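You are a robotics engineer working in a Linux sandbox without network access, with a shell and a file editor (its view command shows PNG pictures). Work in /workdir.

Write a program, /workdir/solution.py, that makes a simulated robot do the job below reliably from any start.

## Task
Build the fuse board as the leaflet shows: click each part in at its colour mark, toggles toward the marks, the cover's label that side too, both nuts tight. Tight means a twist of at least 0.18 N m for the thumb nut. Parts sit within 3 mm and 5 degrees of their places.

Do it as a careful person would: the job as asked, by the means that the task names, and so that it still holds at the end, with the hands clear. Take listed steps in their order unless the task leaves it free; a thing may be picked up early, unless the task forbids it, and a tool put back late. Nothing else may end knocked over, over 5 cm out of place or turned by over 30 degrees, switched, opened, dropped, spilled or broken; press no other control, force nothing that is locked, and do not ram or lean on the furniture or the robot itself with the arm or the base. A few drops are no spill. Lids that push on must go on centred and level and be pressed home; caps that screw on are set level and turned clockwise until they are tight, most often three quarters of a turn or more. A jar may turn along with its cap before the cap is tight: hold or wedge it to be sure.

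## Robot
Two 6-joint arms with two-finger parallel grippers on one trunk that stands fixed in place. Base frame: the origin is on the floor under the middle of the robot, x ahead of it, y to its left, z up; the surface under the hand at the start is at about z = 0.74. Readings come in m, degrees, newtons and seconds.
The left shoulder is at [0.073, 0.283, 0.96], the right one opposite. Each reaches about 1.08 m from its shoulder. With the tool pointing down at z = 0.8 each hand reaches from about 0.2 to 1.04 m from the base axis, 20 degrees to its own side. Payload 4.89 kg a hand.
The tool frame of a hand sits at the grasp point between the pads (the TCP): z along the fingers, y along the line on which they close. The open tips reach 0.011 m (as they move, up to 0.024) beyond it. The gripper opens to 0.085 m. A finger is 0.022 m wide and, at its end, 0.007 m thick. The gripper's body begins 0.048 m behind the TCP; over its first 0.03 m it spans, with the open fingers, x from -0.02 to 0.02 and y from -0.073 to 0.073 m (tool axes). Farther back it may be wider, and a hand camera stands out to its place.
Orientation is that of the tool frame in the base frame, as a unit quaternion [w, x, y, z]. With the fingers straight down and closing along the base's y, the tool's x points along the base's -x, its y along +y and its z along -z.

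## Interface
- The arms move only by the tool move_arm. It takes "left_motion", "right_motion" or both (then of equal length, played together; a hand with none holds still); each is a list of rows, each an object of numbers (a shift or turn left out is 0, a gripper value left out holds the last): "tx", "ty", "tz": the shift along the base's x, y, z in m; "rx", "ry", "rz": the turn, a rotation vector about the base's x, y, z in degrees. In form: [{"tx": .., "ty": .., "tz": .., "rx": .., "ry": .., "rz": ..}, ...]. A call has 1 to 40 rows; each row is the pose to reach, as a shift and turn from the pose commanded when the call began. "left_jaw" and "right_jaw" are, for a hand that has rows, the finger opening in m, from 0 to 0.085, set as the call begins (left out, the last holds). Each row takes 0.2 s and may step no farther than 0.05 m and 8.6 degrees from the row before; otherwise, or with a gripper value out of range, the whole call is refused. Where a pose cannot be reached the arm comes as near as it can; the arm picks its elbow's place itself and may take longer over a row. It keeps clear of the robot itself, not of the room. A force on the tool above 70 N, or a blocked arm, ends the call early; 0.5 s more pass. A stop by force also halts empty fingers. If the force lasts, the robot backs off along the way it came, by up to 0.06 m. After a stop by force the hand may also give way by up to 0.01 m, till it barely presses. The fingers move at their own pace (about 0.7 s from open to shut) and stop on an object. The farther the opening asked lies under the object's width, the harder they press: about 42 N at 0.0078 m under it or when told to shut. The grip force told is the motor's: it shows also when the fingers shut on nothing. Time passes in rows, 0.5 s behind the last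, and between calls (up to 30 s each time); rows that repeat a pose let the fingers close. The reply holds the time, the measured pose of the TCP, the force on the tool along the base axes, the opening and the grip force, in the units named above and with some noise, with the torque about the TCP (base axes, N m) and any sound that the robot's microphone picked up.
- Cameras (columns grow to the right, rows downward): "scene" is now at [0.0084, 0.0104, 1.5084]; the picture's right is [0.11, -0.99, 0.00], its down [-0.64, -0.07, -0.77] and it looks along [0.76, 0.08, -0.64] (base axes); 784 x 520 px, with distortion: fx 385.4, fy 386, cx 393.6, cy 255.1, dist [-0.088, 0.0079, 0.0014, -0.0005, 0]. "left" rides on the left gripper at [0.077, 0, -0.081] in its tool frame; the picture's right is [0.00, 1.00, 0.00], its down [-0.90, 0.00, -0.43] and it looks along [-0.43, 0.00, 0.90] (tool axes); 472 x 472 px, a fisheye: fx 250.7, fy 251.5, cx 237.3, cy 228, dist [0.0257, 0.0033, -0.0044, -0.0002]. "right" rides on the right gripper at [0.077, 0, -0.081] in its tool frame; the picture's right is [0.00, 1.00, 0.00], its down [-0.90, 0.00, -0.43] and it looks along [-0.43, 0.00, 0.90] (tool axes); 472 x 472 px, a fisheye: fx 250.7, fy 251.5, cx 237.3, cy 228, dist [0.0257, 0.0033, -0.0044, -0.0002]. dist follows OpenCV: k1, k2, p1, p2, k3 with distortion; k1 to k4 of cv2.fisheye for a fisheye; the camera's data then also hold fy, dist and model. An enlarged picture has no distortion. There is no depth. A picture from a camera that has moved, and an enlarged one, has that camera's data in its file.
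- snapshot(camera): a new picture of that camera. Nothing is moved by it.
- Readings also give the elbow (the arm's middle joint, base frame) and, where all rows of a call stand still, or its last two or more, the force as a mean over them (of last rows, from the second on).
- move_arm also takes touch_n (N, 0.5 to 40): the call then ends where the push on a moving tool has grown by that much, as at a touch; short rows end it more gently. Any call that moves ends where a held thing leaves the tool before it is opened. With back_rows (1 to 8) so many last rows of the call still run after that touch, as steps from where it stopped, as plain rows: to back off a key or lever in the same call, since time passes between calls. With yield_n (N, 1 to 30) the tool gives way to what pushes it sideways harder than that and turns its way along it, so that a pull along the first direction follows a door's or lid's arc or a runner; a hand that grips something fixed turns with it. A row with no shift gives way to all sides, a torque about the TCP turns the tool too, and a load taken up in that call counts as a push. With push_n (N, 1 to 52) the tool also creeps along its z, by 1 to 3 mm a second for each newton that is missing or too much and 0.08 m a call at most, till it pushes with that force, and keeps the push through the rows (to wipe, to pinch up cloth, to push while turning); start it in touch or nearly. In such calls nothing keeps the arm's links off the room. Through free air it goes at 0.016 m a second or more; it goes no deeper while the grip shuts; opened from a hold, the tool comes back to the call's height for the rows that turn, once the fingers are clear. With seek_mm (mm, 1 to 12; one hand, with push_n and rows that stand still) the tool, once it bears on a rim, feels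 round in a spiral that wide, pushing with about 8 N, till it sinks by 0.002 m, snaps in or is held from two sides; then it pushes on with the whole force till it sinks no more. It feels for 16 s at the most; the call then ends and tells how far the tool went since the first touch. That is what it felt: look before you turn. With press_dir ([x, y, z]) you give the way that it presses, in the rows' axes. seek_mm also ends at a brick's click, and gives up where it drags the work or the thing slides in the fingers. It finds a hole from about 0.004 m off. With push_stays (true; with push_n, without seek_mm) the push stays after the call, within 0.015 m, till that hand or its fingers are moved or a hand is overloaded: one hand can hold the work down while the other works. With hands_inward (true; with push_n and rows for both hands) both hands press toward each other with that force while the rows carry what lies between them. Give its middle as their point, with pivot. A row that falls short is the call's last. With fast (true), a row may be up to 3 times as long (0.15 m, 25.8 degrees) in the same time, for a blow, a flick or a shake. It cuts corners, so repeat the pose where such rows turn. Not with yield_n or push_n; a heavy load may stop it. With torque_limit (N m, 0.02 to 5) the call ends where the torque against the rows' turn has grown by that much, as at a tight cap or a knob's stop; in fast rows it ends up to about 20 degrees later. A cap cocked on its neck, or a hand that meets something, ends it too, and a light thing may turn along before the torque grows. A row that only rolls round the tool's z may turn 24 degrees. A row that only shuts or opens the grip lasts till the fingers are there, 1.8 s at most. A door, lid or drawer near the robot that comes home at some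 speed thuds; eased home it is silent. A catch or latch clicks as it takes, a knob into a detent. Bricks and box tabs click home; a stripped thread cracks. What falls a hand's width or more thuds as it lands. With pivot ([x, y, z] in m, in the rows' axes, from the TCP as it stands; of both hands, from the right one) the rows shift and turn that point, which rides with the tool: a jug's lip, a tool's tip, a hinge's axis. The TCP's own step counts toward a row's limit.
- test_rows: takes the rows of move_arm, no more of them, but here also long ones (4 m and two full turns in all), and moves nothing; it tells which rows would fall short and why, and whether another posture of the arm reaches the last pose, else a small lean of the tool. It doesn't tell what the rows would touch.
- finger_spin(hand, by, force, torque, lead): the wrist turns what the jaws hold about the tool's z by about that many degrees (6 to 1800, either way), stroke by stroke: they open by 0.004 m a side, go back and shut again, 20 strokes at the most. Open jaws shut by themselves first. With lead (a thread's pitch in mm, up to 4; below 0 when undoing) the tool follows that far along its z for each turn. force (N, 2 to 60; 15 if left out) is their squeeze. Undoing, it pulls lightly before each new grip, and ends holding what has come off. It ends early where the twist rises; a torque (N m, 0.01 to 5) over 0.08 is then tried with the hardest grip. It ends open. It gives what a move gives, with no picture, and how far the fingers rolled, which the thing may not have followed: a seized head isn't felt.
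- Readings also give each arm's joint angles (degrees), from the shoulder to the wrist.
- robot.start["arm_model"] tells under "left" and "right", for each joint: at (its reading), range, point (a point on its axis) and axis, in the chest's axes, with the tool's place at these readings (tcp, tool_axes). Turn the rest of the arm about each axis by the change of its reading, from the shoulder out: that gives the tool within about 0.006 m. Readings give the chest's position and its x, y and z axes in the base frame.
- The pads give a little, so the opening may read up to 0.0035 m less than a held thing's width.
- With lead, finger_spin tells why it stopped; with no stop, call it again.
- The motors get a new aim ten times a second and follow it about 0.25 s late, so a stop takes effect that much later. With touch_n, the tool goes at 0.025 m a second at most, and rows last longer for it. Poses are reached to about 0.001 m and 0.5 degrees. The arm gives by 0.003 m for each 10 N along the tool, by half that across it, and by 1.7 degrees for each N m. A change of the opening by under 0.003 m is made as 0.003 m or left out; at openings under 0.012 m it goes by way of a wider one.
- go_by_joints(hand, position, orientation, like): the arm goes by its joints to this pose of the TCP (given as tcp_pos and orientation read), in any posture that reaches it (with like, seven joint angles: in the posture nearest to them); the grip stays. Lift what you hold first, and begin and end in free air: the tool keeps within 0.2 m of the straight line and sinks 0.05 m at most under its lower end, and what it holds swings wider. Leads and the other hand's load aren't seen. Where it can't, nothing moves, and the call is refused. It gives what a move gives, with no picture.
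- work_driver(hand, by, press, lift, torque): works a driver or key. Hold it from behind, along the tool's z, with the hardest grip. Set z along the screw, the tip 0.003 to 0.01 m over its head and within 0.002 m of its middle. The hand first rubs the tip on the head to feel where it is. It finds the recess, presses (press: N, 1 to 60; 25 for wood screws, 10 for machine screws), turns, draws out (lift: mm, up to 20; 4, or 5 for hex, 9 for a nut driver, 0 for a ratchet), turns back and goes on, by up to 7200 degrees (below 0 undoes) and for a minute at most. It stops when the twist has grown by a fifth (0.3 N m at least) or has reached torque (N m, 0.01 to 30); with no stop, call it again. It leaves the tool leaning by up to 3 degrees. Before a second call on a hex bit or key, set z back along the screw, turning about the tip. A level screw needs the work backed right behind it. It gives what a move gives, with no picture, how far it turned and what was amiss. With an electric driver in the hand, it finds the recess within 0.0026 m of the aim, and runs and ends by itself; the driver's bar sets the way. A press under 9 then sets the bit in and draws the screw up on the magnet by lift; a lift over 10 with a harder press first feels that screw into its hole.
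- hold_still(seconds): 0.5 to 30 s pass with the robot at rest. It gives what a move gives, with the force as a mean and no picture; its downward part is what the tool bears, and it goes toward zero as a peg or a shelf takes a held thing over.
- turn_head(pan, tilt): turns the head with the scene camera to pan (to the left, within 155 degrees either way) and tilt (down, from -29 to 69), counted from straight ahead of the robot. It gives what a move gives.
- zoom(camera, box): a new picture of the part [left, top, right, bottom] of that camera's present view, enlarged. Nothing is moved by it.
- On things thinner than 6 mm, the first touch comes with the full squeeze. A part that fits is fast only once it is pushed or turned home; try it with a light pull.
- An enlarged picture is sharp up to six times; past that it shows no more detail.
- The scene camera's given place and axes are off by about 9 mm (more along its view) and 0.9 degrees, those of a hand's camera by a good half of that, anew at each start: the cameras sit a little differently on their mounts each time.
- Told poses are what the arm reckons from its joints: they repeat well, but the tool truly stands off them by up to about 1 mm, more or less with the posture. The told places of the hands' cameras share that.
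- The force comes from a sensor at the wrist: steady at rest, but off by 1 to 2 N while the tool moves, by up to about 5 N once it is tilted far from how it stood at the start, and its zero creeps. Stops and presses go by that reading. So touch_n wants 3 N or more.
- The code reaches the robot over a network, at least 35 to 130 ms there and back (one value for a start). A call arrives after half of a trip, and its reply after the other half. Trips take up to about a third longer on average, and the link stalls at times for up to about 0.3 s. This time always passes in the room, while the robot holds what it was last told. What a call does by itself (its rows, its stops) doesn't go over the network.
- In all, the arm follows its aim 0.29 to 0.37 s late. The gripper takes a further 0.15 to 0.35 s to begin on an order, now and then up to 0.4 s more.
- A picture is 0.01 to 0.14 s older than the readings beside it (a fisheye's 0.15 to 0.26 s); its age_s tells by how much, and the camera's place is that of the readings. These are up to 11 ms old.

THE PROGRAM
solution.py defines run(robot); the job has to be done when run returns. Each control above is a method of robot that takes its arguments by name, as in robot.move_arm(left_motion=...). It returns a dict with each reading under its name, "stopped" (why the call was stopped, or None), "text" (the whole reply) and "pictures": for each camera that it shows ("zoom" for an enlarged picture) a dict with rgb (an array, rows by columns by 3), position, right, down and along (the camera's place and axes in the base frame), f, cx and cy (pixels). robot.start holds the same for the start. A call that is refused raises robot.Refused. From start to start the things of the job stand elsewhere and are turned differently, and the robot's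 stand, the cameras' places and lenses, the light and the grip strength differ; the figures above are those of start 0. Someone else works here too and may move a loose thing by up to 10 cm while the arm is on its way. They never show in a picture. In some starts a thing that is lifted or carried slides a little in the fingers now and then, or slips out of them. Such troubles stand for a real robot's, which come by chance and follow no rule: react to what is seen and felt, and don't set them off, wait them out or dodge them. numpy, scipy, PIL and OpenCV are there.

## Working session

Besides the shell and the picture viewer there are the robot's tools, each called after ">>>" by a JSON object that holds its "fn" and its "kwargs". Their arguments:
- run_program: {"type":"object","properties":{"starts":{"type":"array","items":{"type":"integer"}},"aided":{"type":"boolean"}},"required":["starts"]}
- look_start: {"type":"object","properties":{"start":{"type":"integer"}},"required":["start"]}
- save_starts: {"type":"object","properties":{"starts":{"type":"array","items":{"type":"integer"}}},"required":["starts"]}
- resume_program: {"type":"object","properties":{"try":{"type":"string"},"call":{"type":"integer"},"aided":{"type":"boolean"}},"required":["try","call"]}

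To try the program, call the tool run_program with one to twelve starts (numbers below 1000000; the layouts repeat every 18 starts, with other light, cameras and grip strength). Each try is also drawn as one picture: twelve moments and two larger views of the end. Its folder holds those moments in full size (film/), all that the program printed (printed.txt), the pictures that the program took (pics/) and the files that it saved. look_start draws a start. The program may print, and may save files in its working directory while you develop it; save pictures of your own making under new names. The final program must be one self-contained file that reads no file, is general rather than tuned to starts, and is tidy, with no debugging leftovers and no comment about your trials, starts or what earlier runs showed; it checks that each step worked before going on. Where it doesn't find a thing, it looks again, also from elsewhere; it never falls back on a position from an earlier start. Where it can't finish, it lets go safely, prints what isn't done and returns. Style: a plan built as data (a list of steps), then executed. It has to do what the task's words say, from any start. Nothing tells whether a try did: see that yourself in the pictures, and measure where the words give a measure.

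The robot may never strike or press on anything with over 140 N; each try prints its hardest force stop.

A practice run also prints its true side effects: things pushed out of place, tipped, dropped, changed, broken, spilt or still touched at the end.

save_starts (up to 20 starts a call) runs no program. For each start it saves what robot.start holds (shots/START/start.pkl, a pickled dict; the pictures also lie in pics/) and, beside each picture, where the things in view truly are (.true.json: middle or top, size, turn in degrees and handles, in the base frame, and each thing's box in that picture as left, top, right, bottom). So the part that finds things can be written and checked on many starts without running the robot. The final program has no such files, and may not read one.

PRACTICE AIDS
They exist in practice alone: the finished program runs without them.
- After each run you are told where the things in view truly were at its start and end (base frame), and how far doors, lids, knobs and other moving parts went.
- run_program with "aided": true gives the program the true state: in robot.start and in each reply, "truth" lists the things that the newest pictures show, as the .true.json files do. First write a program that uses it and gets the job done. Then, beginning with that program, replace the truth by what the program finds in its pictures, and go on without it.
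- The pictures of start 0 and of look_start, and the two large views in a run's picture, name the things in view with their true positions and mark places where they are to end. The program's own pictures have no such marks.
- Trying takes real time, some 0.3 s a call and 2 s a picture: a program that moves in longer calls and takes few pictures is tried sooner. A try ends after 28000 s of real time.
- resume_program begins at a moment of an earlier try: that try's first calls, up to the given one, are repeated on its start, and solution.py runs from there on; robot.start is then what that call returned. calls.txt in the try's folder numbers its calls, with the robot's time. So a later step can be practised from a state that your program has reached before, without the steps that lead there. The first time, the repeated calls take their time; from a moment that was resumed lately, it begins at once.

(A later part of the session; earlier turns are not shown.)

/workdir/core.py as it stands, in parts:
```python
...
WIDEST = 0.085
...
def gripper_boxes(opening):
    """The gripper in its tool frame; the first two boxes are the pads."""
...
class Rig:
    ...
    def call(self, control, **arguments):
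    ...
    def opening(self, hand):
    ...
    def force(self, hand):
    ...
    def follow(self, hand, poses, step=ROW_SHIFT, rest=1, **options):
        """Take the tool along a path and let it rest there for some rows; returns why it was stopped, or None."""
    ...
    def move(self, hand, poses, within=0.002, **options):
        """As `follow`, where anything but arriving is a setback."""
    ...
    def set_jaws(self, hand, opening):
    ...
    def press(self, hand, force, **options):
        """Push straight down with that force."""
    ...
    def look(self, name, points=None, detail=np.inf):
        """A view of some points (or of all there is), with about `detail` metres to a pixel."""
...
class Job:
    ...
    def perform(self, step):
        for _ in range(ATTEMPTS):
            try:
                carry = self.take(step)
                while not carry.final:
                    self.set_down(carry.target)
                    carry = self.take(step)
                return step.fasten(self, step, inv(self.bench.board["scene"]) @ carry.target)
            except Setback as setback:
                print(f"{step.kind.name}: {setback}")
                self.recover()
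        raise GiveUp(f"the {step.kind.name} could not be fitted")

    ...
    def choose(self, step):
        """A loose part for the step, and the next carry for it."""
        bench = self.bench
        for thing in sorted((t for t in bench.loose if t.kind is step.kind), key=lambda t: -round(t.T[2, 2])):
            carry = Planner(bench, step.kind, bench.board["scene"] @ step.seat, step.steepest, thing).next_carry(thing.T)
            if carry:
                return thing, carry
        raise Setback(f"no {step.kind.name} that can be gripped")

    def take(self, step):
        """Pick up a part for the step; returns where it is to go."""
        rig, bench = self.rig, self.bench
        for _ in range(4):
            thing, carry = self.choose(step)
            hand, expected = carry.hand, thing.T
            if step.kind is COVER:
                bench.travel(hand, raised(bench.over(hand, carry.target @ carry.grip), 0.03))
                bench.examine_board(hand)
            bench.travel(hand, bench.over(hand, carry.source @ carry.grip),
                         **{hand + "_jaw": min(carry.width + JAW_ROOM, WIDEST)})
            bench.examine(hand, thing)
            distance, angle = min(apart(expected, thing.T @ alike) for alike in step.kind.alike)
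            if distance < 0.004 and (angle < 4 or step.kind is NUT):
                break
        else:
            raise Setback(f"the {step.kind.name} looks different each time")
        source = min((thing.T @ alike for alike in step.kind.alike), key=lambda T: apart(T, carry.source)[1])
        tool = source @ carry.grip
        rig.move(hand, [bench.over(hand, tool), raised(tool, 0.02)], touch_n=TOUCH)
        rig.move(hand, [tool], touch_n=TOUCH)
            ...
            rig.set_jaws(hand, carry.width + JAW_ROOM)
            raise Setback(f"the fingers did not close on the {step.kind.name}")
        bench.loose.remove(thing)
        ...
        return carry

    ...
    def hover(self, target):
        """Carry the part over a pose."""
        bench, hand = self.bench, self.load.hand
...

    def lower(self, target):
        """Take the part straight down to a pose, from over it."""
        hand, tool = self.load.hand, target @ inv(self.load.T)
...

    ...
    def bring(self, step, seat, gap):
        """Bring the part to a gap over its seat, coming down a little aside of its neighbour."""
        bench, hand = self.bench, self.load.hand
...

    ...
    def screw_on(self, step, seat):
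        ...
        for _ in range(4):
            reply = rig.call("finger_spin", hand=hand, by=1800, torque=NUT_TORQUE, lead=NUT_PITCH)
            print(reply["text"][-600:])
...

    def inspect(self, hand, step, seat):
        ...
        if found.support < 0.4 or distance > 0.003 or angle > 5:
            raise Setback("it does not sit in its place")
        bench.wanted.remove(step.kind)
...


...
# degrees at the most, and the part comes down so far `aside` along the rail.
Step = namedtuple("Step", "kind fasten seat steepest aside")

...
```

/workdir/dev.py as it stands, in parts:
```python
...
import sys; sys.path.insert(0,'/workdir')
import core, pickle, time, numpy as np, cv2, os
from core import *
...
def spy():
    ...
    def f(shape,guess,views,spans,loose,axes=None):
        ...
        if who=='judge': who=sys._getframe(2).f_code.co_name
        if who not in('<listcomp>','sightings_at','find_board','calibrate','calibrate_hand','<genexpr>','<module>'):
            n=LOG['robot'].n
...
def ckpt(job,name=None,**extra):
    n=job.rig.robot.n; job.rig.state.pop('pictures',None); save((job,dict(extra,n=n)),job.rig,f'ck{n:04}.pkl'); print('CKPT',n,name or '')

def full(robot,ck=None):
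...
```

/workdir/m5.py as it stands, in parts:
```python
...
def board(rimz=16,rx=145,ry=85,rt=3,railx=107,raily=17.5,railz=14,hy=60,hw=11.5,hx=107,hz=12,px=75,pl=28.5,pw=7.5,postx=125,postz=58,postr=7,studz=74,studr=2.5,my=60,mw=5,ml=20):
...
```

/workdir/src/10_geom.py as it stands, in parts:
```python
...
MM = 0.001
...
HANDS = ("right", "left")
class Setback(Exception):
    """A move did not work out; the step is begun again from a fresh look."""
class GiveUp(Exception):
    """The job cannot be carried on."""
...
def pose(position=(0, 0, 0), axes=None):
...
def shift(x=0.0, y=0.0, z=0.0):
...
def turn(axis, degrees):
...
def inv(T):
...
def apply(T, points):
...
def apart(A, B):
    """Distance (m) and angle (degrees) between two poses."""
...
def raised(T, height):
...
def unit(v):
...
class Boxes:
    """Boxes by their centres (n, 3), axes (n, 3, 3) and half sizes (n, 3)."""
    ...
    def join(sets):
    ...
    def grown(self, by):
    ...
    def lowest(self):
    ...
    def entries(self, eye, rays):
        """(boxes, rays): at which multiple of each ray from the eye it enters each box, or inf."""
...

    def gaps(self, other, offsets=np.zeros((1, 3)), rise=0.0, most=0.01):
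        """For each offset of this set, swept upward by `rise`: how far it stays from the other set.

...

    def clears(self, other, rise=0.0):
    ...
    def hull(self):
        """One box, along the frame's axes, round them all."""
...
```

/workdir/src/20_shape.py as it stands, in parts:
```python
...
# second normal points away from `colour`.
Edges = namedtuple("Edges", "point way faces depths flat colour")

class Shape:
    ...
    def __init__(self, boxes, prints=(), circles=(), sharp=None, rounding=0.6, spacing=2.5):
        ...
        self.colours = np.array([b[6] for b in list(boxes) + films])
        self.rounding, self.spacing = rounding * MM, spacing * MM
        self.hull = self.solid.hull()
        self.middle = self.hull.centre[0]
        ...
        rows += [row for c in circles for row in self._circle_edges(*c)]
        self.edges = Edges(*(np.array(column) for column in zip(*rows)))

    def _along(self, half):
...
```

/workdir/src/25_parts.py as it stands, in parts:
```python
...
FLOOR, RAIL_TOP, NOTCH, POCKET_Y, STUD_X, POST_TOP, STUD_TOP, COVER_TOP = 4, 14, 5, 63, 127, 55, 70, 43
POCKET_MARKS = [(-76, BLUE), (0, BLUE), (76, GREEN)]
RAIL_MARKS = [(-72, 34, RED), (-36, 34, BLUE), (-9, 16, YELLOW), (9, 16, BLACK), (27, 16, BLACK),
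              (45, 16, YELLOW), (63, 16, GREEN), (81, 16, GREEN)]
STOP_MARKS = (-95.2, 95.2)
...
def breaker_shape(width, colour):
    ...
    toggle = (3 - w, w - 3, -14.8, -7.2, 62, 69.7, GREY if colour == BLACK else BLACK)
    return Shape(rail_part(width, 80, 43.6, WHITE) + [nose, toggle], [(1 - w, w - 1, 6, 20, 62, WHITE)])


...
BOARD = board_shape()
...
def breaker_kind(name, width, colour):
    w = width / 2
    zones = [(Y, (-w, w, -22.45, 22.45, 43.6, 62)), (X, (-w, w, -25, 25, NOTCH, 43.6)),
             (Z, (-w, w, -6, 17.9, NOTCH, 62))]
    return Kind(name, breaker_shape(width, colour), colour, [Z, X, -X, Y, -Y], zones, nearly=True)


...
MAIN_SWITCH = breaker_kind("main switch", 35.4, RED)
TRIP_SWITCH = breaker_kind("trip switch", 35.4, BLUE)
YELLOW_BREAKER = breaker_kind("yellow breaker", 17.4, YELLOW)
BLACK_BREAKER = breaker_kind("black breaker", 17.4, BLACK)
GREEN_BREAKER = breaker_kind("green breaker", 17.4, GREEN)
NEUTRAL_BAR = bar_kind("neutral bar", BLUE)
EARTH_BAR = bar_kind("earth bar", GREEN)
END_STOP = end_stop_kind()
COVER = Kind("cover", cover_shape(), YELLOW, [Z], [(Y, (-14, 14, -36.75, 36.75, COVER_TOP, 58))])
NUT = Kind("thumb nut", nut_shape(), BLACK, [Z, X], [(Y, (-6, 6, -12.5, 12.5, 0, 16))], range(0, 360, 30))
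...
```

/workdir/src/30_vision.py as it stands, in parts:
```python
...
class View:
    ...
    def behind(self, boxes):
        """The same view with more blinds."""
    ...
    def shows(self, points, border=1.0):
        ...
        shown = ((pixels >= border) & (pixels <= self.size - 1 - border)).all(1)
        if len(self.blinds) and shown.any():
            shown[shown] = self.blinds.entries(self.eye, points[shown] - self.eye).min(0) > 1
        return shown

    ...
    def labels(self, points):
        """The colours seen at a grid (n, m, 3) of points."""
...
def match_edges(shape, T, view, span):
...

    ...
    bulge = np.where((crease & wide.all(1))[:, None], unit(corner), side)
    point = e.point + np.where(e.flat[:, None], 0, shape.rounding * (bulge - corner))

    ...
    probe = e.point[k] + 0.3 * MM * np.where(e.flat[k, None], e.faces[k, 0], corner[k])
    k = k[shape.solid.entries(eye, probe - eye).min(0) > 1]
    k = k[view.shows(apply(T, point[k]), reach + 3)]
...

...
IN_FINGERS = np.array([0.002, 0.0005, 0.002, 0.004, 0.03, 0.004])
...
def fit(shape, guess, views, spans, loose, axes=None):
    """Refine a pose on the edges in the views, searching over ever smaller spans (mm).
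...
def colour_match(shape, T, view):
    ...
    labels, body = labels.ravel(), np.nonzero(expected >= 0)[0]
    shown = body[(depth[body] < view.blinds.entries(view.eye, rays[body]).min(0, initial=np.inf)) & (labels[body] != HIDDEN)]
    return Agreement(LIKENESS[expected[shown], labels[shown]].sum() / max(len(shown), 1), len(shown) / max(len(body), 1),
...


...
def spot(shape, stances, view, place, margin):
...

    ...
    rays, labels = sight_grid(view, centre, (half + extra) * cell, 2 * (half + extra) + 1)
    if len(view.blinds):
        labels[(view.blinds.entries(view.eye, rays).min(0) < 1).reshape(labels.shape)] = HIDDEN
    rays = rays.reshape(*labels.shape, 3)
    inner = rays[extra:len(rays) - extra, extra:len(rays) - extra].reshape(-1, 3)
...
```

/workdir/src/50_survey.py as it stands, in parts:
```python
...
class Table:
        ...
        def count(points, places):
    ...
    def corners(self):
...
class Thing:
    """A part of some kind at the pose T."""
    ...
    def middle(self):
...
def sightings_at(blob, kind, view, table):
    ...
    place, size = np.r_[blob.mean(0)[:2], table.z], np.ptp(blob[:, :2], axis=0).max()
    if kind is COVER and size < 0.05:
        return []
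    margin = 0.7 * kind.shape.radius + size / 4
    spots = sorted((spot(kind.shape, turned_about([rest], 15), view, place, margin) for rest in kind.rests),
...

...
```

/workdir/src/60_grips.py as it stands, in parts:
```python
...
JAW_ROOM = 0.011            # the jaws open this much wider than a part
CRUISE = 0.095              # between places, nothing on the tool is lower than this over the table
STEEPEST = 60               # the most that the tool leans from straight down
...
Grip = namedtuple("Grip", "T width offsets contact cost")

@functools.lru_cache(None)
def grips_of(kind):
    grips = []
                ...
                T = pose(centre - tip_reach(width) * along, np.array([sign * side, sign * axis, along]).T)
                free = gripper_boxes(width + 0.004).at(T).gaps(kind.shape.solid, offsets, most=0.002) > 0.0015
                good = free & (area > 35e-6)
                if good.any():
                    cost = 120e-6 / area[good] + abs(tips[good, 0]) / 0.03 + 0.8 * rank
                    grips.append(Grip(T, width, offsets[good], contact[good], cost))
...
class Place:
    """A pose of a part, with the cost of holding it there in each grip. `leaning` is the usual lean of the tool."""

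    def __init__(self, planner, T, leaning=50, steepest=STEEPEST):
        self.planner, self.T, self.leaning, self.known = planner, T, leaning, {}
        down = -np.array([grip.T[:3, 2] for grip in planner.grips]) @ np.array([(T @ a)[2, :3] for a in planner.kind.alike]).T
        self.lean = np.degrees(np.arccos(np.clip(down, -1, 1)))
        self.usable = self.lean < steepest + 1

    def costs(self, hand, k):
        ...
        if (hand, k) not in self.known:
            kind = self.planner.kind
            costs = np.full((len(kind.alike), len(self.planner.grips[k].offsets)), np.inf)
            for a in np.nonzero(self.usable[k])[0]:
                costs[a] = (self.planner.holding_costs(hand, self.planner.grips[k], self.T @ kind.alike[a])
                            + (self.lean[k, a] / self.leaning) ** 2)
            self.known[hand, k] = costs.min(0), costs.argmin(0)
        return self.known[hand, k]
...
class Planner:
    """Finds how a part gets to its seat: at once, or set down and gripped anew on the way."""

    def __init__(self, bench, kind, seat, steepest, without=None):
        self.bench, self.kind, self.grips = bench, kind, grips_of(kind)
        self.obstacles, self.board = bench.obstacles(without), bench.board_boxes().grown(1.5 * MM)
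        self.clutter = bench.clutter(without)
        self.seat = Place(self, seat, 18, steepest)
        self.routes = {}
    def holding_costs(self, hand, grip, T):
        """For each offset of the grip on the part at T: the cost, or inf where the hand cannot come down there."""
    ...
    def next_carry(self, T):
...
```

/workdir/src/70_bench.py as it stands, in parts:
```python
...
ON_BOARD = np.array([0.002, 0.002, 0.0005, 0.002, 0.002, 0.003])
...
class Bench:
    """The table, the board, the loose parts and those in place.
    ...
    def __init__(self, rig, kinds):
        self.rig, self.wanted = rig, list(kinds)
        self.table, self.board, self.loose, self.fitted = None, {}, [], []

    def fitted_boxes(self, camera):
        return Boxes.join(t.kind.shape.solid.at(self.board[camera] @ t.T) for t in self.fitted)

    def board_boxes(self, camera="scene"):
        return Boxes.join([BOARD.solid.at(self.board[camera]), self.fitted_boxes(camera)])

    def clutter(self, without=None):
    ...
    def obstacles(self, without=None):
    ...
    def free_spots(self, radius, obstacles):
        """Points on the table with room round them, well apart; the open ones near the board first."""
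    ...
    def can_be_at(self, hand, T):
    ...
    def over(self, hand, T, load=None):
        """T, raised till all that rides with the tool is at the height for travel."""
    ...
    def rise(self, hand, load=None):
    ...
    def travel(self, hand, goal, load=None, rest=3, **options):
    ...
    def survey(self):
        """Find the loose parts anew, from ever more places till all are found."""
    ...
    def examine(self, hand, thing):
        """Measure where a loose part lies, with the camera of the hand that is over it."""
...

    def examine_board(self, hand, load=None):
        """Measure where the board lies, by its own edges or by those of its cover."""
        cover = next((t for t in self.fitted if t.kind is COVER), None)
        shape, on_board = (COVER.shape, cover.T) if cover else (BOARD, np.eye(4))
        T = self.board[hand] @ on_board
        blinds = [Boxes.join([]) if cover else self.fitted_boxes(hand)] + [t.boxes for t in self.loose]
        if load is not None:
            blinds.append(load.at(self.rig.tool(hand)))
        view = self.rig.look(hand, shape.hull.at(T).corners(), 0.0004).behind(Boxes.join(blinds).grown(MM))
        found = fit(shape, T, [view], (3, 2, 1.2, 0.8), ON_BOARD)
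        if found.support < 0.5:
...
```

View /workdir/runs/012_start4/film.png

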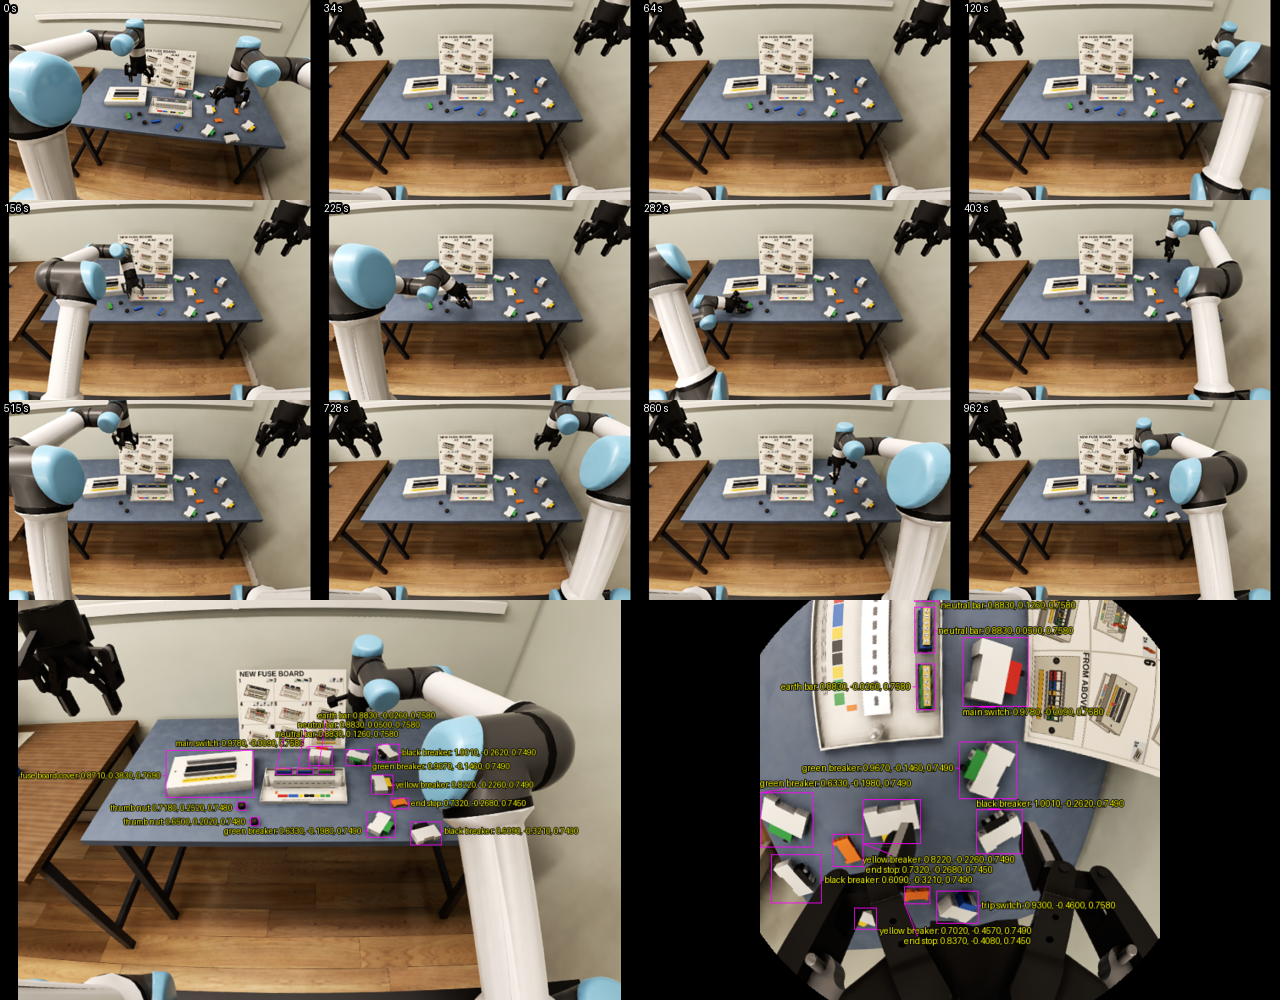

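```bash
cd /workdir && python3 - <<'EOF'
def sub(p,a,b,n=1):
    s=open(p).read(); assert s.count(a)>=1,(p,a); open(p,'w').write(s.replace(a,b))
# shapes
sub('src/20_shape.py','Edges = namedtuple("Edges", "point way faces depths flat colour")','Edges = namedtuple("Edges", "point way faces depths flat colour rounding")')
sub('src/20_shape.py','''        self.rounding, self.spacing = rounding * MM, spacing * MM
''','''        self.spacing = spacing * MM
''')
sub('src/20_shape.py','''        self.edges = Edges(*(np.array(column) for column in zip(*rows)))
''','''        self.edges = Edges(*(np.array(column) for column in zip(*rows)), np.full(len(rows), rounding * MM))

    def holding(self, other, T):
        """This shape with another fixed to it at T."""
        both, e, axes = copy.copy(self), other.edges, T[:3, :3].T
        moved = e._replace(point=apply(T, e.point), way=e.way @ axes, faces=e.faces @ axes)
        both.edges = Edges(*map(np.concatenate, zip(self.edges, moved)))
        both.solid, both.painted = Boxes.join([self.solid, other.solid.at(T)]), Boxes.join([self.painted, other.painted.at(T)])
        both.colours, both.hull = np.r_[self.colours, other.colours], both.solid.hull()
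        return both
''')
sub('src/30_vision.py','shape.rounding * (bulge - corner)','e.rounding[:, None] * (bulge - corner)')
sub('src/25_parts.py','[(1 - w, w - 1, 6, 20, 62, WHITE)]','[(1 - w, w - 1, 4, 20, 62, WHITE)]')
sub('src/25_parts.py','''    zones = [(Y, (-w, w, -22.45, 22.45, 43.6, 62)), (X, (-w, w, -25, 25, NOTCH, 43.6)),
             (Z, (-w, w, -6, 17.9, NOTCH, 62))]
''','''    zones = [(Y, (-w, w, -22.45, 22.45, 43.6, 62)), (X, (-w, w, -25, 25, NOTCH, 43.6)),
             (Z, (-w, w, -6, 17.9, NOTCH, 62)), (Y, (-w, w, -40, 40, 0, 43.6)),
             (Z, (-w, w, 22.45, 40, 0, 43.6)), (Z, (-w, w, -40, -22.45, 0, 43.6))]
''')
sub('src/60_grips.py','+ 0.8 * rank','+ 0.8 * min(rank, 3)')
sub('src/60_grips.py','gripper_boxes(width + 0.004)','gripper_boxes(min(width + 0.004, WIDEST))')
# memory
sub('src/10_geom.py','''    def gaps(self''','''    def nearest(self, eye, rays):
        """At which multiple each ray from the eye first meets a box, or inf."""
        nearest = np.full(len(rays), np.inf)
        if len(rays):
            ahead, toward = unit(rays.mean(0)), self.centre - eye
            spread = np.arccos(np.clip((unit(rays) @ ahead).min(), -1, 1))
            size = np.linalg.norm(self.half, axis=1) / np.linalg.norm(toward, axis=1)
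            near = (size >= 1) | (np.arccos(np.clip(unit(toward) @ ahead, -1, 1)) < spread + np.arcsin(np.minimum(size, 1)))
            for k in range(0, len(rays), 4000):
                nearest[k:k + 4000] = self[near].entries(eye, rays[k:k + 4000]).min(0, initial=np.inf)
        return nearest

    def gaps(self''')
sub('src/30_vision.py','''        if len(self.blinds) and shown.any():
            shown[shown] = self.blinds.entries(self.eye, points[shown] - self.eye).min(0) > 1
''','''        shown[shown] = self.blinds.nearest(self.eye, points[shown] - self.eye) > 1
''')
sub('src/30_vision.py','shape.solid.entries(eye, probe - eye).min(0) > 1','shape.solid.nearest(eye, probe - eye) > 1')
sub('src/30_vision.py','view.blinds.entries(view.eye, rays[body]).min(0, initial=np.inf))','view.blinds.nearest(view.eye, rays[body]))')
sub('src/30_vision.py','''    if len(view.blinds):
        labels[(view.blinds.entries(view.eye, rays).min(0) < 1).reshape(labels.shape)] = HIDDEN
''','''    labels[(view.blinds.nearest(view.eye, rays) < 1).reshape(labels.shape)] = HIDDEN
''')
sub('src/50_survey.py','''    if kind is COVER and size < 0.05:
        return []
''','''    if size > 6 * kind.shape.radius or (kind is COVER and size < 0.05):
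        return []
''')
# planner
sub('src/60_grips.py','''    """A pose of a part, with the cost of holding it there in each grip. `leaning` is the usual lean of the tool."""

    def __init__(self, planner, T, leaning=50, steepest=STEEPEST):
        self.planner, self.T, self.leaning, self.known = planner, T, leaning, {}
''','''    """A pose of a part, with the cost of holding it there in each grip.

    `leaning` is the usual lean of the tool; its camera should be toward the `open_side`, if there is one.
    """

    def __init__(self, planner, T, leaning=50, steepest=STEEPEST, open_side=np.zeros(3)):
        self.planner, self.T, self.leaning, self.open_side, self.known = planner, T, leaning, open_side, {}
''')
sub('src/60_grips.py','''            kind = self.planner.kind
            costs = np.full((len(kind.alike), len(self.planner.grips[k].offsets)), np.inf)
            for a in np.nonzero(self.usable[k])[0]:
                costs[a] = (self.planner.holding_costs(hand, self.planner.grips[k], self.T @ kind.alike[a])
                            + (self.lean[k, a] / self.leaning) ** 2)
''','''            kind, grip = self.planner.kind, self.planner.grips[k]
            costs = np.full((len(kind.alike), len(grip.offsets)), np.inf)
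            for a in np.nonzero(self.usable[k])[0]:
                T = self.T @ kind.alike[a]
                costs[a] = (self.planner.holding_costs(hand, grip, T) + (self.lean[k, a] / self.leaning) ** 2
                            + 2 * ((T @ grip.T)[:3, 0] @ self.open_side < 0))
''')
sub('src/60_grips.py','''    def __init__(self, bench, kind, seat, steepest, without=None):
        self.bench, self.kind, self.grips = bench, kind, grips_of(kind)
''','''    def __init__(self, bench, step, without=None, grips=None):
        self.bench, self.kind, self.grips = bench, step.kind, grips or grips_of(step.kind)
''')
sub('src/60_grips.py','self.seat = Place(self, seat, 18, steepest)','''board = bench.board["scene"]
        self.seat = Place(self, board @ step.seat, 18, step.steepest, board[:3, 0] * step.aside)''')
sub('src/60_grips.py','@functools.lru_cache(None)\ndef grips_of','@functools.lru_cache(2)\ndef grips_of')
# bench
sub('src/70_bench.py','''        self.table, self.board, self.loose, self.fitted = None, {}, [], []

    def fitted_boxes(self, camera):
        return Boxes.join(t.kind.shape.solid.at(self.board[camera] @ t.T) for t in self.fitted)

    def board_boxes(self, camera="scene"):
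        return Boxes.join([BOARD.solid.at(self.board[camera]), self.fitted_boxes(camera)])
''','''        self.table, self.board, self.loose, self.assembly = None, {}, [], BOARD

    def board_boxes(self, camera="scene"):
        return self.assembly.solid.at(self.board[camera])
''')
s=open('src/70_bench.py').read()
s=s[:s.index('    def examine_board')]+'''    def examine_board(self, hand, load=None):
        """Measure where the board lies, with all that is fitted to it."""
        T, tool = self.board[hand], self.rig.tool(hand)
        blinds = Boxes.join([t.boxes for t in self.loose] + ([] if load is None else [load.at(tool)]))
        view = self.rig.look(hand, self.assembly.hull.at(T).corners(), 0.0005).behind(blinds.grown(MM))
        found = fit(self.assembly, T, [view], (3, 2, 1.2, 0.8), ON_BOARD)
        if found.support < 0.55:
            raise Setback("the board is not where it was")
        self.board = {camera: found.T @ inv(T) @ U for camera, U in self.board.items()}
'''
open('src/70_bench.py','w').write(s)
EOF
cat > src/80_job.py <<'EOF'


# ---------------------------------------------------------------- the job

TOUCH = 5           # N: a hand that feels this much on its way down has met something
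HARDEST_PUSH = 52   # N
NUT_TORQUE, NUT_PITCH = 0.3, 1.0
ATTEMPTS = 8

# A part in the hand: its pose in the tool's frame, and the opening of the jaws on it.
Load = namedtuple("Load", "hand kind T opening")


class Job:
    def __init__(self, robot, plan):
        self.rig = Rig(robot)
        self.bench = Bench(self.rig, [step.kind for step in plan])
        self.load = None

    def perform(self, step):
        for attempt in range(ATTEMPTS):
            try:
                if attempt:
                    self.recover(step)
                carry = self.take(step)
                while not carry.final:
                    self.set_down(carry.target)
                    carry = self.take(step)
                return step.fasten(self, step, inv(self.bench.board["scene"]) @ carry.target)
            except Setback as setback:
                print(f"{step.kind.name}: {setback}")
        raise GiveUp(f"the {step.kind.name} could not be fitted")

    def recover(self, step):
        if self.load and self.rig.opening(self.load.hand) < self.load.opening - 0.005:
            self.release()
        if self.load:
            self.put_away(step)
        for hand in HANDS:
            self.bench.rise(hand)
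        self.bench.survey()

    # ------------------------------------------------------------ taking and carrying

    def choose(self, step):
        """A loose part for the step, and the next carry for it."""
        for thing in sorted((t for t in self.bench.loose if t.kind is step.kind), key=lambda t: -round(t.T[2, 2])):
            carry = Planner(self.bench, step, thing).next_carry(thing.T)
            if carry:
                return thing, carry
        raise Setback(f"no {step.kind.name} that can be gripped")

    def take(self, step):
        """Pick up a part for the step; returns where it is to go."""
        rig, bench = self.rig, self.bench
        for _ in range(4):
            thing, carry = self.choose(step)
            hand, expected = carry.hand, thing.T
            bench.travel(hand, bench.over(hand, carry.source @ carry.grip),
                         **{hand + "_jaw": min(carry.width + JAW_ROOM, WIDEST)})
            bench.examine(hand, thing)
            distance, angle = min(apart(expected, thing.T @ alike) for alike in step.kind.alike)
            if distance < 0.004 and (angle < 4 or step.kind is NUT):
                break
        else:
            raise Setback(f"the {step.kind.name} looks different each time")
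        source = min((thing.T @ alike for alike in step.kind.alike), key=lambda T: apart(T, carry.source)[1])
        tool = source @ carry.grip
        rig.move(hand, [bench.over(hand, tool), raised(tool, 0.03)], within=0.001, touch_n=TOUCH)
        rig.move(hand, [tool], touch_n=TOUCH)
        rig.set_jaws(hand, carry.width - 0.012)
        if not -0.0045 < rig.opening(hand) - carry.width < 0.002:
            rig.set_jaws(hand, carry.width + JAW_ROOM)
            raise Setback(f"the fingers did not close on the {step.kind.name}")
        bench.loose.remove(thing)
        offset = (inv(rig.tool(hand)) @ tool)[:3, 3] * (1, 0, 1)
        self.load = Load(hand, step.kind, shift(*offset) @ inv(carry.grip), rig.opening(hand))
        bench.rise(hand, self.load_boxes())
        return carry

    def load_boxes(self):
        return self.load.kind.shape.solid.at(self.load.T)

    def look_at_load(self):
        """Measure how the part lies in the fingers; it may have slid."""
        rig, (hand, kind, held, _) = self.rig, self.load
        view = rig.look(hand, kind.shape.hull.grown(0.015).at(rig.tool(hand) @ held).corners(), 0.0004)
        view, tool = view.behind(self.bench.blinds(camera=hand)), view.told @ inv(rig.perch[hand])
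        found = find_in_fingers(kind.shape, tool, held, view)
        if found is None:
            raise Setback("it is not in the fingers as it was")
        self.load = self.load._replace(T=found)

    def tool_for(self, target):
        return target @ inv(self.load.T)

    def hover(self, target):
        """Carry the part over a pose."""
        bench, hand = self.bench, self.load.hand
        bench.travel(hand, bench.over(hand, self.tool_for(target), self.load_boxes()), self.load_boxes())
        self.look_at_load()

    def check_room(self, target):
        """Make sure that the hand, as it now holds the part, can come down to the target and open there."""
        bench, hand, tool = self.bench, self.load.hand, self.tool_for(target)
        fingers = Boxes.join(gripper_boxes(min(self.load.opening + room, WIDEST)).at(tool) for room in (0, JAW_ROOM))
        if fingers.lowest() < bench.board[hand][2, 3] or not fingers.grown(-MM).clears(bench.blinds(camera=hand), CRUISE):
            raise Setback("it has slid too far in the fingers")

    def lower(self, target):
        """Take the part straight down to a pose, from over it."""
        hand, tool = self.load.hand, self.tool_for(target)
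        self.rig.move(hand, [self.bench.over(hand, tool, self.load_boxes()), tool], touch_n=TOUCH, rest=2)

    def release(self):
        hand = self.load.hand
        self.rig.set_jaws(hand, self.load.opening + JAW_ROOM)
        self.load = None
        self.bench.rise(hand)

    def set_down(self, target):
        rig, bench, hand = self.rig, self.bench, self.load.hand
        target = raised(target, bench.board[hand][2, 3] - bench.table.z)
        self.hover(target)
        self.check_room(target)
        self.lower(raised(target, 0.004))
        rig.follow(hand, [raised(self.tool_for(target), -0.002)], step=0.001, touch_n=3)
        bench.loose.append(Thing(self.load.kind, target))
        self.release()

    def put_away(self, step):
        """Set the part down on a free spot of the table: squarely, or else just as it hangs in the fingers."""
        rig, bench, (hand, kind, held, opening) = self.rig, self.bench, self.load
        bench.rise(hand, self.load_boxes())
        planner = Planner(bench, step, grips=[Grip(inv(held), opening, np.zeros((1, 3)), kind.shape.middle[None], 0)])
        cost, turned, stop = min(((*(v[0] for v in stop.costs(hand, 0)), stop) for stop in planner.stops),
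                                 key=lambda option: option[0], default=(np.inf, 0, None))
        try:
            if np.isfinite(cost):
                return self.set_down(stop.T @ kind.alike[turned])
        except Setback:
            bench.rise(hand, self.load_boxes())
        tool = rig.tool(hand)
        for spot in bench.free_spots(kind.shape.radius + 0.03, bench.obstacles()):
            there = shift(*(spot - apply(tool @ held, kind.shape.middle))[:2]) @ tool
            if bench.can_be_at(hand, there):
                bench.travel(hand, there, self.load_boxes())
                break
        rig.follow(hand, [raised(rig.tool(hand), bench.table.z - rig.tool(hand)[2, 3])], step=0.004, touch_n=TOUCH)
        self.release()

    # ------------------------------------------------------------ fitting; `seat` is a pose in the board's frame

    def bring(self, step, seat, gap):
        """Bring the part to a gap over its seat, coming down a little aside of its neighbour."""
        bench, hand = self.bench, self.load.hand
        beside = shift(step.aside, 0, gap) @ seat
        self.hover(bench.board[hand] @ beside)
        bench.examine_board(hand, self.load_boxes())
        self.check_room(bench.board[hand] @ seat)
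        self.lower(bench.board[hand] @ beside)
        self.look_at_load()
        self.check_room(bench.board[hand] @ seat)
        self.rig.move(hand, [self.tool_for(bench.board[hand] @ raised(seat, gap))], within=0.0008, rest=2)

    def height_over(self, seat):
        hand = self.load.hand
        return (inv(self.bench.board[hand] @ seat) @ self.rig.tool(hand) @ self.load.T)[2, 3]

    def click_in(self, step, seat):
        rig, hand = self.rig, self.load.hand
        for _ in range(2):
            self.bring(step, seat, 0.008)
            rig.sounds = ""
            for _ in range(16):
                stopped = rig.follow(hand, [raised(rig.tool(hand), -0.004)], step=0.0011)
                if stopped or "snap" in rig.sounds or rig.force(hand)[2] > HARDEST_PUSH or self.height_over(seat) < -0.006:
                    break
            rig.press(hand, 2)
            if "snap" in rig.sounds:
                self.release()
                return self.inspect(hand, step, seat)
            self.bench.rise(hand, self.load_boxes())
        raise Setback("it does not click")

    def lay_on(self, step, seat):
        rig, hand = self.rig, self.load.hand
        self.bring(step, seat, 0.028)
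        rig.follow(hand, [raised(rig.tool(hand), -0.03)], step=0.002, touch_n=TOUCH)
        if self.height_over(seat) > 0.002:
            rig.press(hand, 12, seek_mm=3)
        rig.press(hand, 10)
        rig.press(hand, 2)
        if self.height_over(seat) > 0.003:
            raise Setback("it does not go down")
        self.release()
        self.inspect(hand, step, seat)

    def screw_on(self, step, seat):
        rig, hand = self.rig, self.load.hand
        self.bring(step, seat, 0.017)
        rig.press(hand, 6, seek_mm=3)
        for _ in range(4):
            reply = rig.call("finger_spin", hand=hand, by=1800, torque=NUT_TORQUE, lead=NUT_PITCH)
            print(reply["text"][-600:])
            if reply["stopped"]:
                break
        self.release()
        self.inspect(hand, step, seat)

    def inspect(self, hand, step, seat):
        """Check that the part sits in its place, as far as it can be seen, and note it as fitted."""
        bench, shape = self.bench, step.kind.shape
        T = bench.board[hand] @ seat
        view = self.rig.look(hand, shape.hull.grown(0.008).at(T).corners(), 0.0004).behind(bench.board_boxes(hand))
        found = fit(shape, T, [view], (3, 1.8, 1.2, 0.8), IN_SEAT)
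        distance, angle = apart(T, found.T)
        if found.count >= 30 and (found.support < 0.4 or distance > 0.003 or angle > 5):
            raise Setback("it does not sit in its place")
        bench.wanted.remove(step.kind)
        bench.assembly = bench.assembly.holding(shape, seat)


IN_SEAT = np.array([0.002, 0.002, 0.002, 0.02, 0.02, 0.02])

# A part of some kind is fastened at a seat in the board's frame. There the tool leans by `steepest`
# degrees at the most, and the part comes down so far `aside` along the rail.
Step = namedtuple("Step", "kind fasten seat steepest aside")


def at(x, y, z):
    return shift(x * MM, y * MM, z * MM)


BARS = {BLUE: NEUTRAL_BAR, GREEN: EARTH_BAR}
BREAKERS = {RED: MAIN_SWITCH, BLUE: TRIP_SWITCH, YELLOW: YELLOW_BREAKER, BLACK: BLACK_BREAKER, GREEN: GREEN_BREAKER}
PLAN = ([Step(BARS[colour], Job.click_in, at(x, POCKET_Y, FLOOR), 25, 0) for x, colour in POCKET_MARKS]
        + [Step(BREAKERS[colour], Job.click_in, at(x, 0, RAIL_TOP - NOTCH), 25, 0.002) for x, _, colour in RAIL_MARKS]
        + [Step(END_STOP, Job.click_in, at(x, 0, RAIL_TOP - NOTCH), 25, 0.0015 * np.sign(x)) for x in STOP_MARKS]
        + [Step(COVER, Job.lay_on, at(0, 0, 13.7), 20, 0)]
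        + [Step(NUT, Job.screw_on, at(x, 0, 13.7 + COVER_TOP), 0, 0) for x in (-STUD_X, STUD_X)])
EOF
cat >> src/50_survey.py <<'EOF'


def find_in_fingers(shape, tool, held, view):
    """The pose of a part in the tool's frame, near `held` or slid between the pads; None if it is not there."""
    def refine(guess):
        found = fit(shape, tool @ guess, [view], (3, 1.8, 1.2, 0.8), IN_FINGERS, tool[:3, :3])
        return found.support + colour_match(shape, found.T, view).match, found

    score, found = refine(held)
    if found.count < 30:
        return held
    if found.support < 0.65:
        pads = shift(z=0.01)
        guesses = [shift(x, 0, z) @ pads @ turn(Y, angle) @ inv(pads) @ held for x in np.arange(-2, 3) * 0.005
                   for z in np.arange(-1, 4) * 0.005 for angle in (-40, -28, -18, -9, 0, 9, 18, 28, 40)]
        guesses.sort(key=lambda guess: -colour_match(shape, tool @ guess, view).match)
        other, elsewhere = max(map(refine, guesses[:6]), key=lambda pair: pair[0])
        if other > score + 0.15:
            found = elsewhere
    return inv(tool) @ found.T if found.support > 0.4 else None
EOF
python3 build.py && python3 - <<'EOF'
def sub(p,a,b):
    s=open(p).read(); assert s.count(a)>=1,(p,a); open(p,'w').write(s.replace(a,b))
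sub('/workdir/dev.py',"print('CKPT',n,name or '')","print('CKPT',n,name or '','rss',resource.getrusage(0).ru_maxrss//1024)")
sub('/workdir/dev.py',"import core, pickle","import resource, core, pickle")
sub('/workdir/dev.py',"not in('<listcomp>'","not in('<lambda>','<listcomp>'")
EOF
cat > t5.py <<'EOF'
from dev import *
import sys
# offline planner dry run from the 'learnt' checkpoint of a run
for r in sys.argv[1:]:
    import glob
    job,_=pickle.load(open(sorted(glob.glob(f'runs/{r}/ck*.pkl'))[0],'rb')); b=job.bench
    b.assembly=BOARD
    for step in PLAN:
        o=[]
        for n in range(5):
            t0=time.time()
            try: thing,c=job.choose(step)
            except Setback as e: o.append(str(e)); break
            o.append(f"{time.time()-t0:.0f}s {c.hand[0]} c{c.cost:.1f} w{c.width*1e3:.0f} L{np.degrees(np.arccos(min(1,-(c.source@c.grip)[2,2]))):.0f}>{np.degrees(np.arccos(min(1,-(c.target@c.grip)[2,2]))):.0f} {np.round(c.grip[:3,3]*1e3).astype(int)}".replace('  ',' '))
            thing.T=c.target
            if c.final: b.loose.remove(thing); b.assembly=b.assembly.holding(step.kind.shape,step.seat); break
        print(f"{step.kind.name[:7]:7}",' | '.join(o))
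    print('rss',resource.getrusage(0).ru_maxrss//1024)
EOF
python3 t5.py 012_start4
```

```text
neutral 1s l c4.4 w56 L45>45 [ 0 17 25] | 0s l c0.9 w56 L0>0 [ 0 0 28]
neutral 2s l c4.9 w56 L55>35 [ 0 16 25] | 0s l c1.6 w56 L0>0 [ 0 0 33]
earth b 2s l c5.0 w56 L55>35 [ 0 16 25] | 0s r c1.6 w56 L5>5 [ 0 2 33]
main sw 3s l c8.5 w80 L25>25 [ 3 0 35] | 0s r c3.8 w45 L45>45 [ 9 0 68] | 0s l c0.4 w45 L0>0 [ 0 0 67]
trip sw 3s r c6.7 w45 L0>0 [ 7 0 57] | 0s r c3.7 w45 L50>40 [ 7 0 69] | 0s l c0.4 w45 L0>0 [ 0 0 67]
yellow  1s r c4.5 w45 L55>35 [14 0 68] | 0s l c0.8 w45 L0>0 [ 5 0 67]
black b 2s r c8.4 w57 L25>25 [22 -1 34] | 0s l c4.7 w45 L40>50 [17 0 67] | 0s l c0.8 w45 L0>0 [ 5 0 67]
black b 0s r c4.5 w45 L40>50 [17 0 67] | 0s r c0.8 w45 L0>0 [ 5 0 67]
yellow  0s r c4.5 w45 L40>50 [17 0 67] | 0s r c0.7 w45 L0>0 [ 5 0 67]
green b 1s r c4.7 w45 L40>50 [17 0 67] | 0s r c0.7 w45 L0>0 [ 5 0 67]
green b 0s r c4.5 w45 L40>50 [17 0 67] | 0s r c0.7 w45 L0>0 [ 5 0 67]
end sto 1s r c6.2 w50 L45>45 [-20  0 25] | 0s l c1.5 w50 L5>5 [10 0 28]
end sto 1s r c5.6 w50 L40>50 [-20  0 25] | 0s r c1.4 w50 L5>5 [10 0 28]
cover   0s l c0.5 w74 L0>0 [ 0 0 58]
thumb n 0s l c0.8 w25 L0>0 [ 0 0 26]
thumb n 0s r c0.7 w25 L0>0 [ 0 0 26]
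rss 278
```

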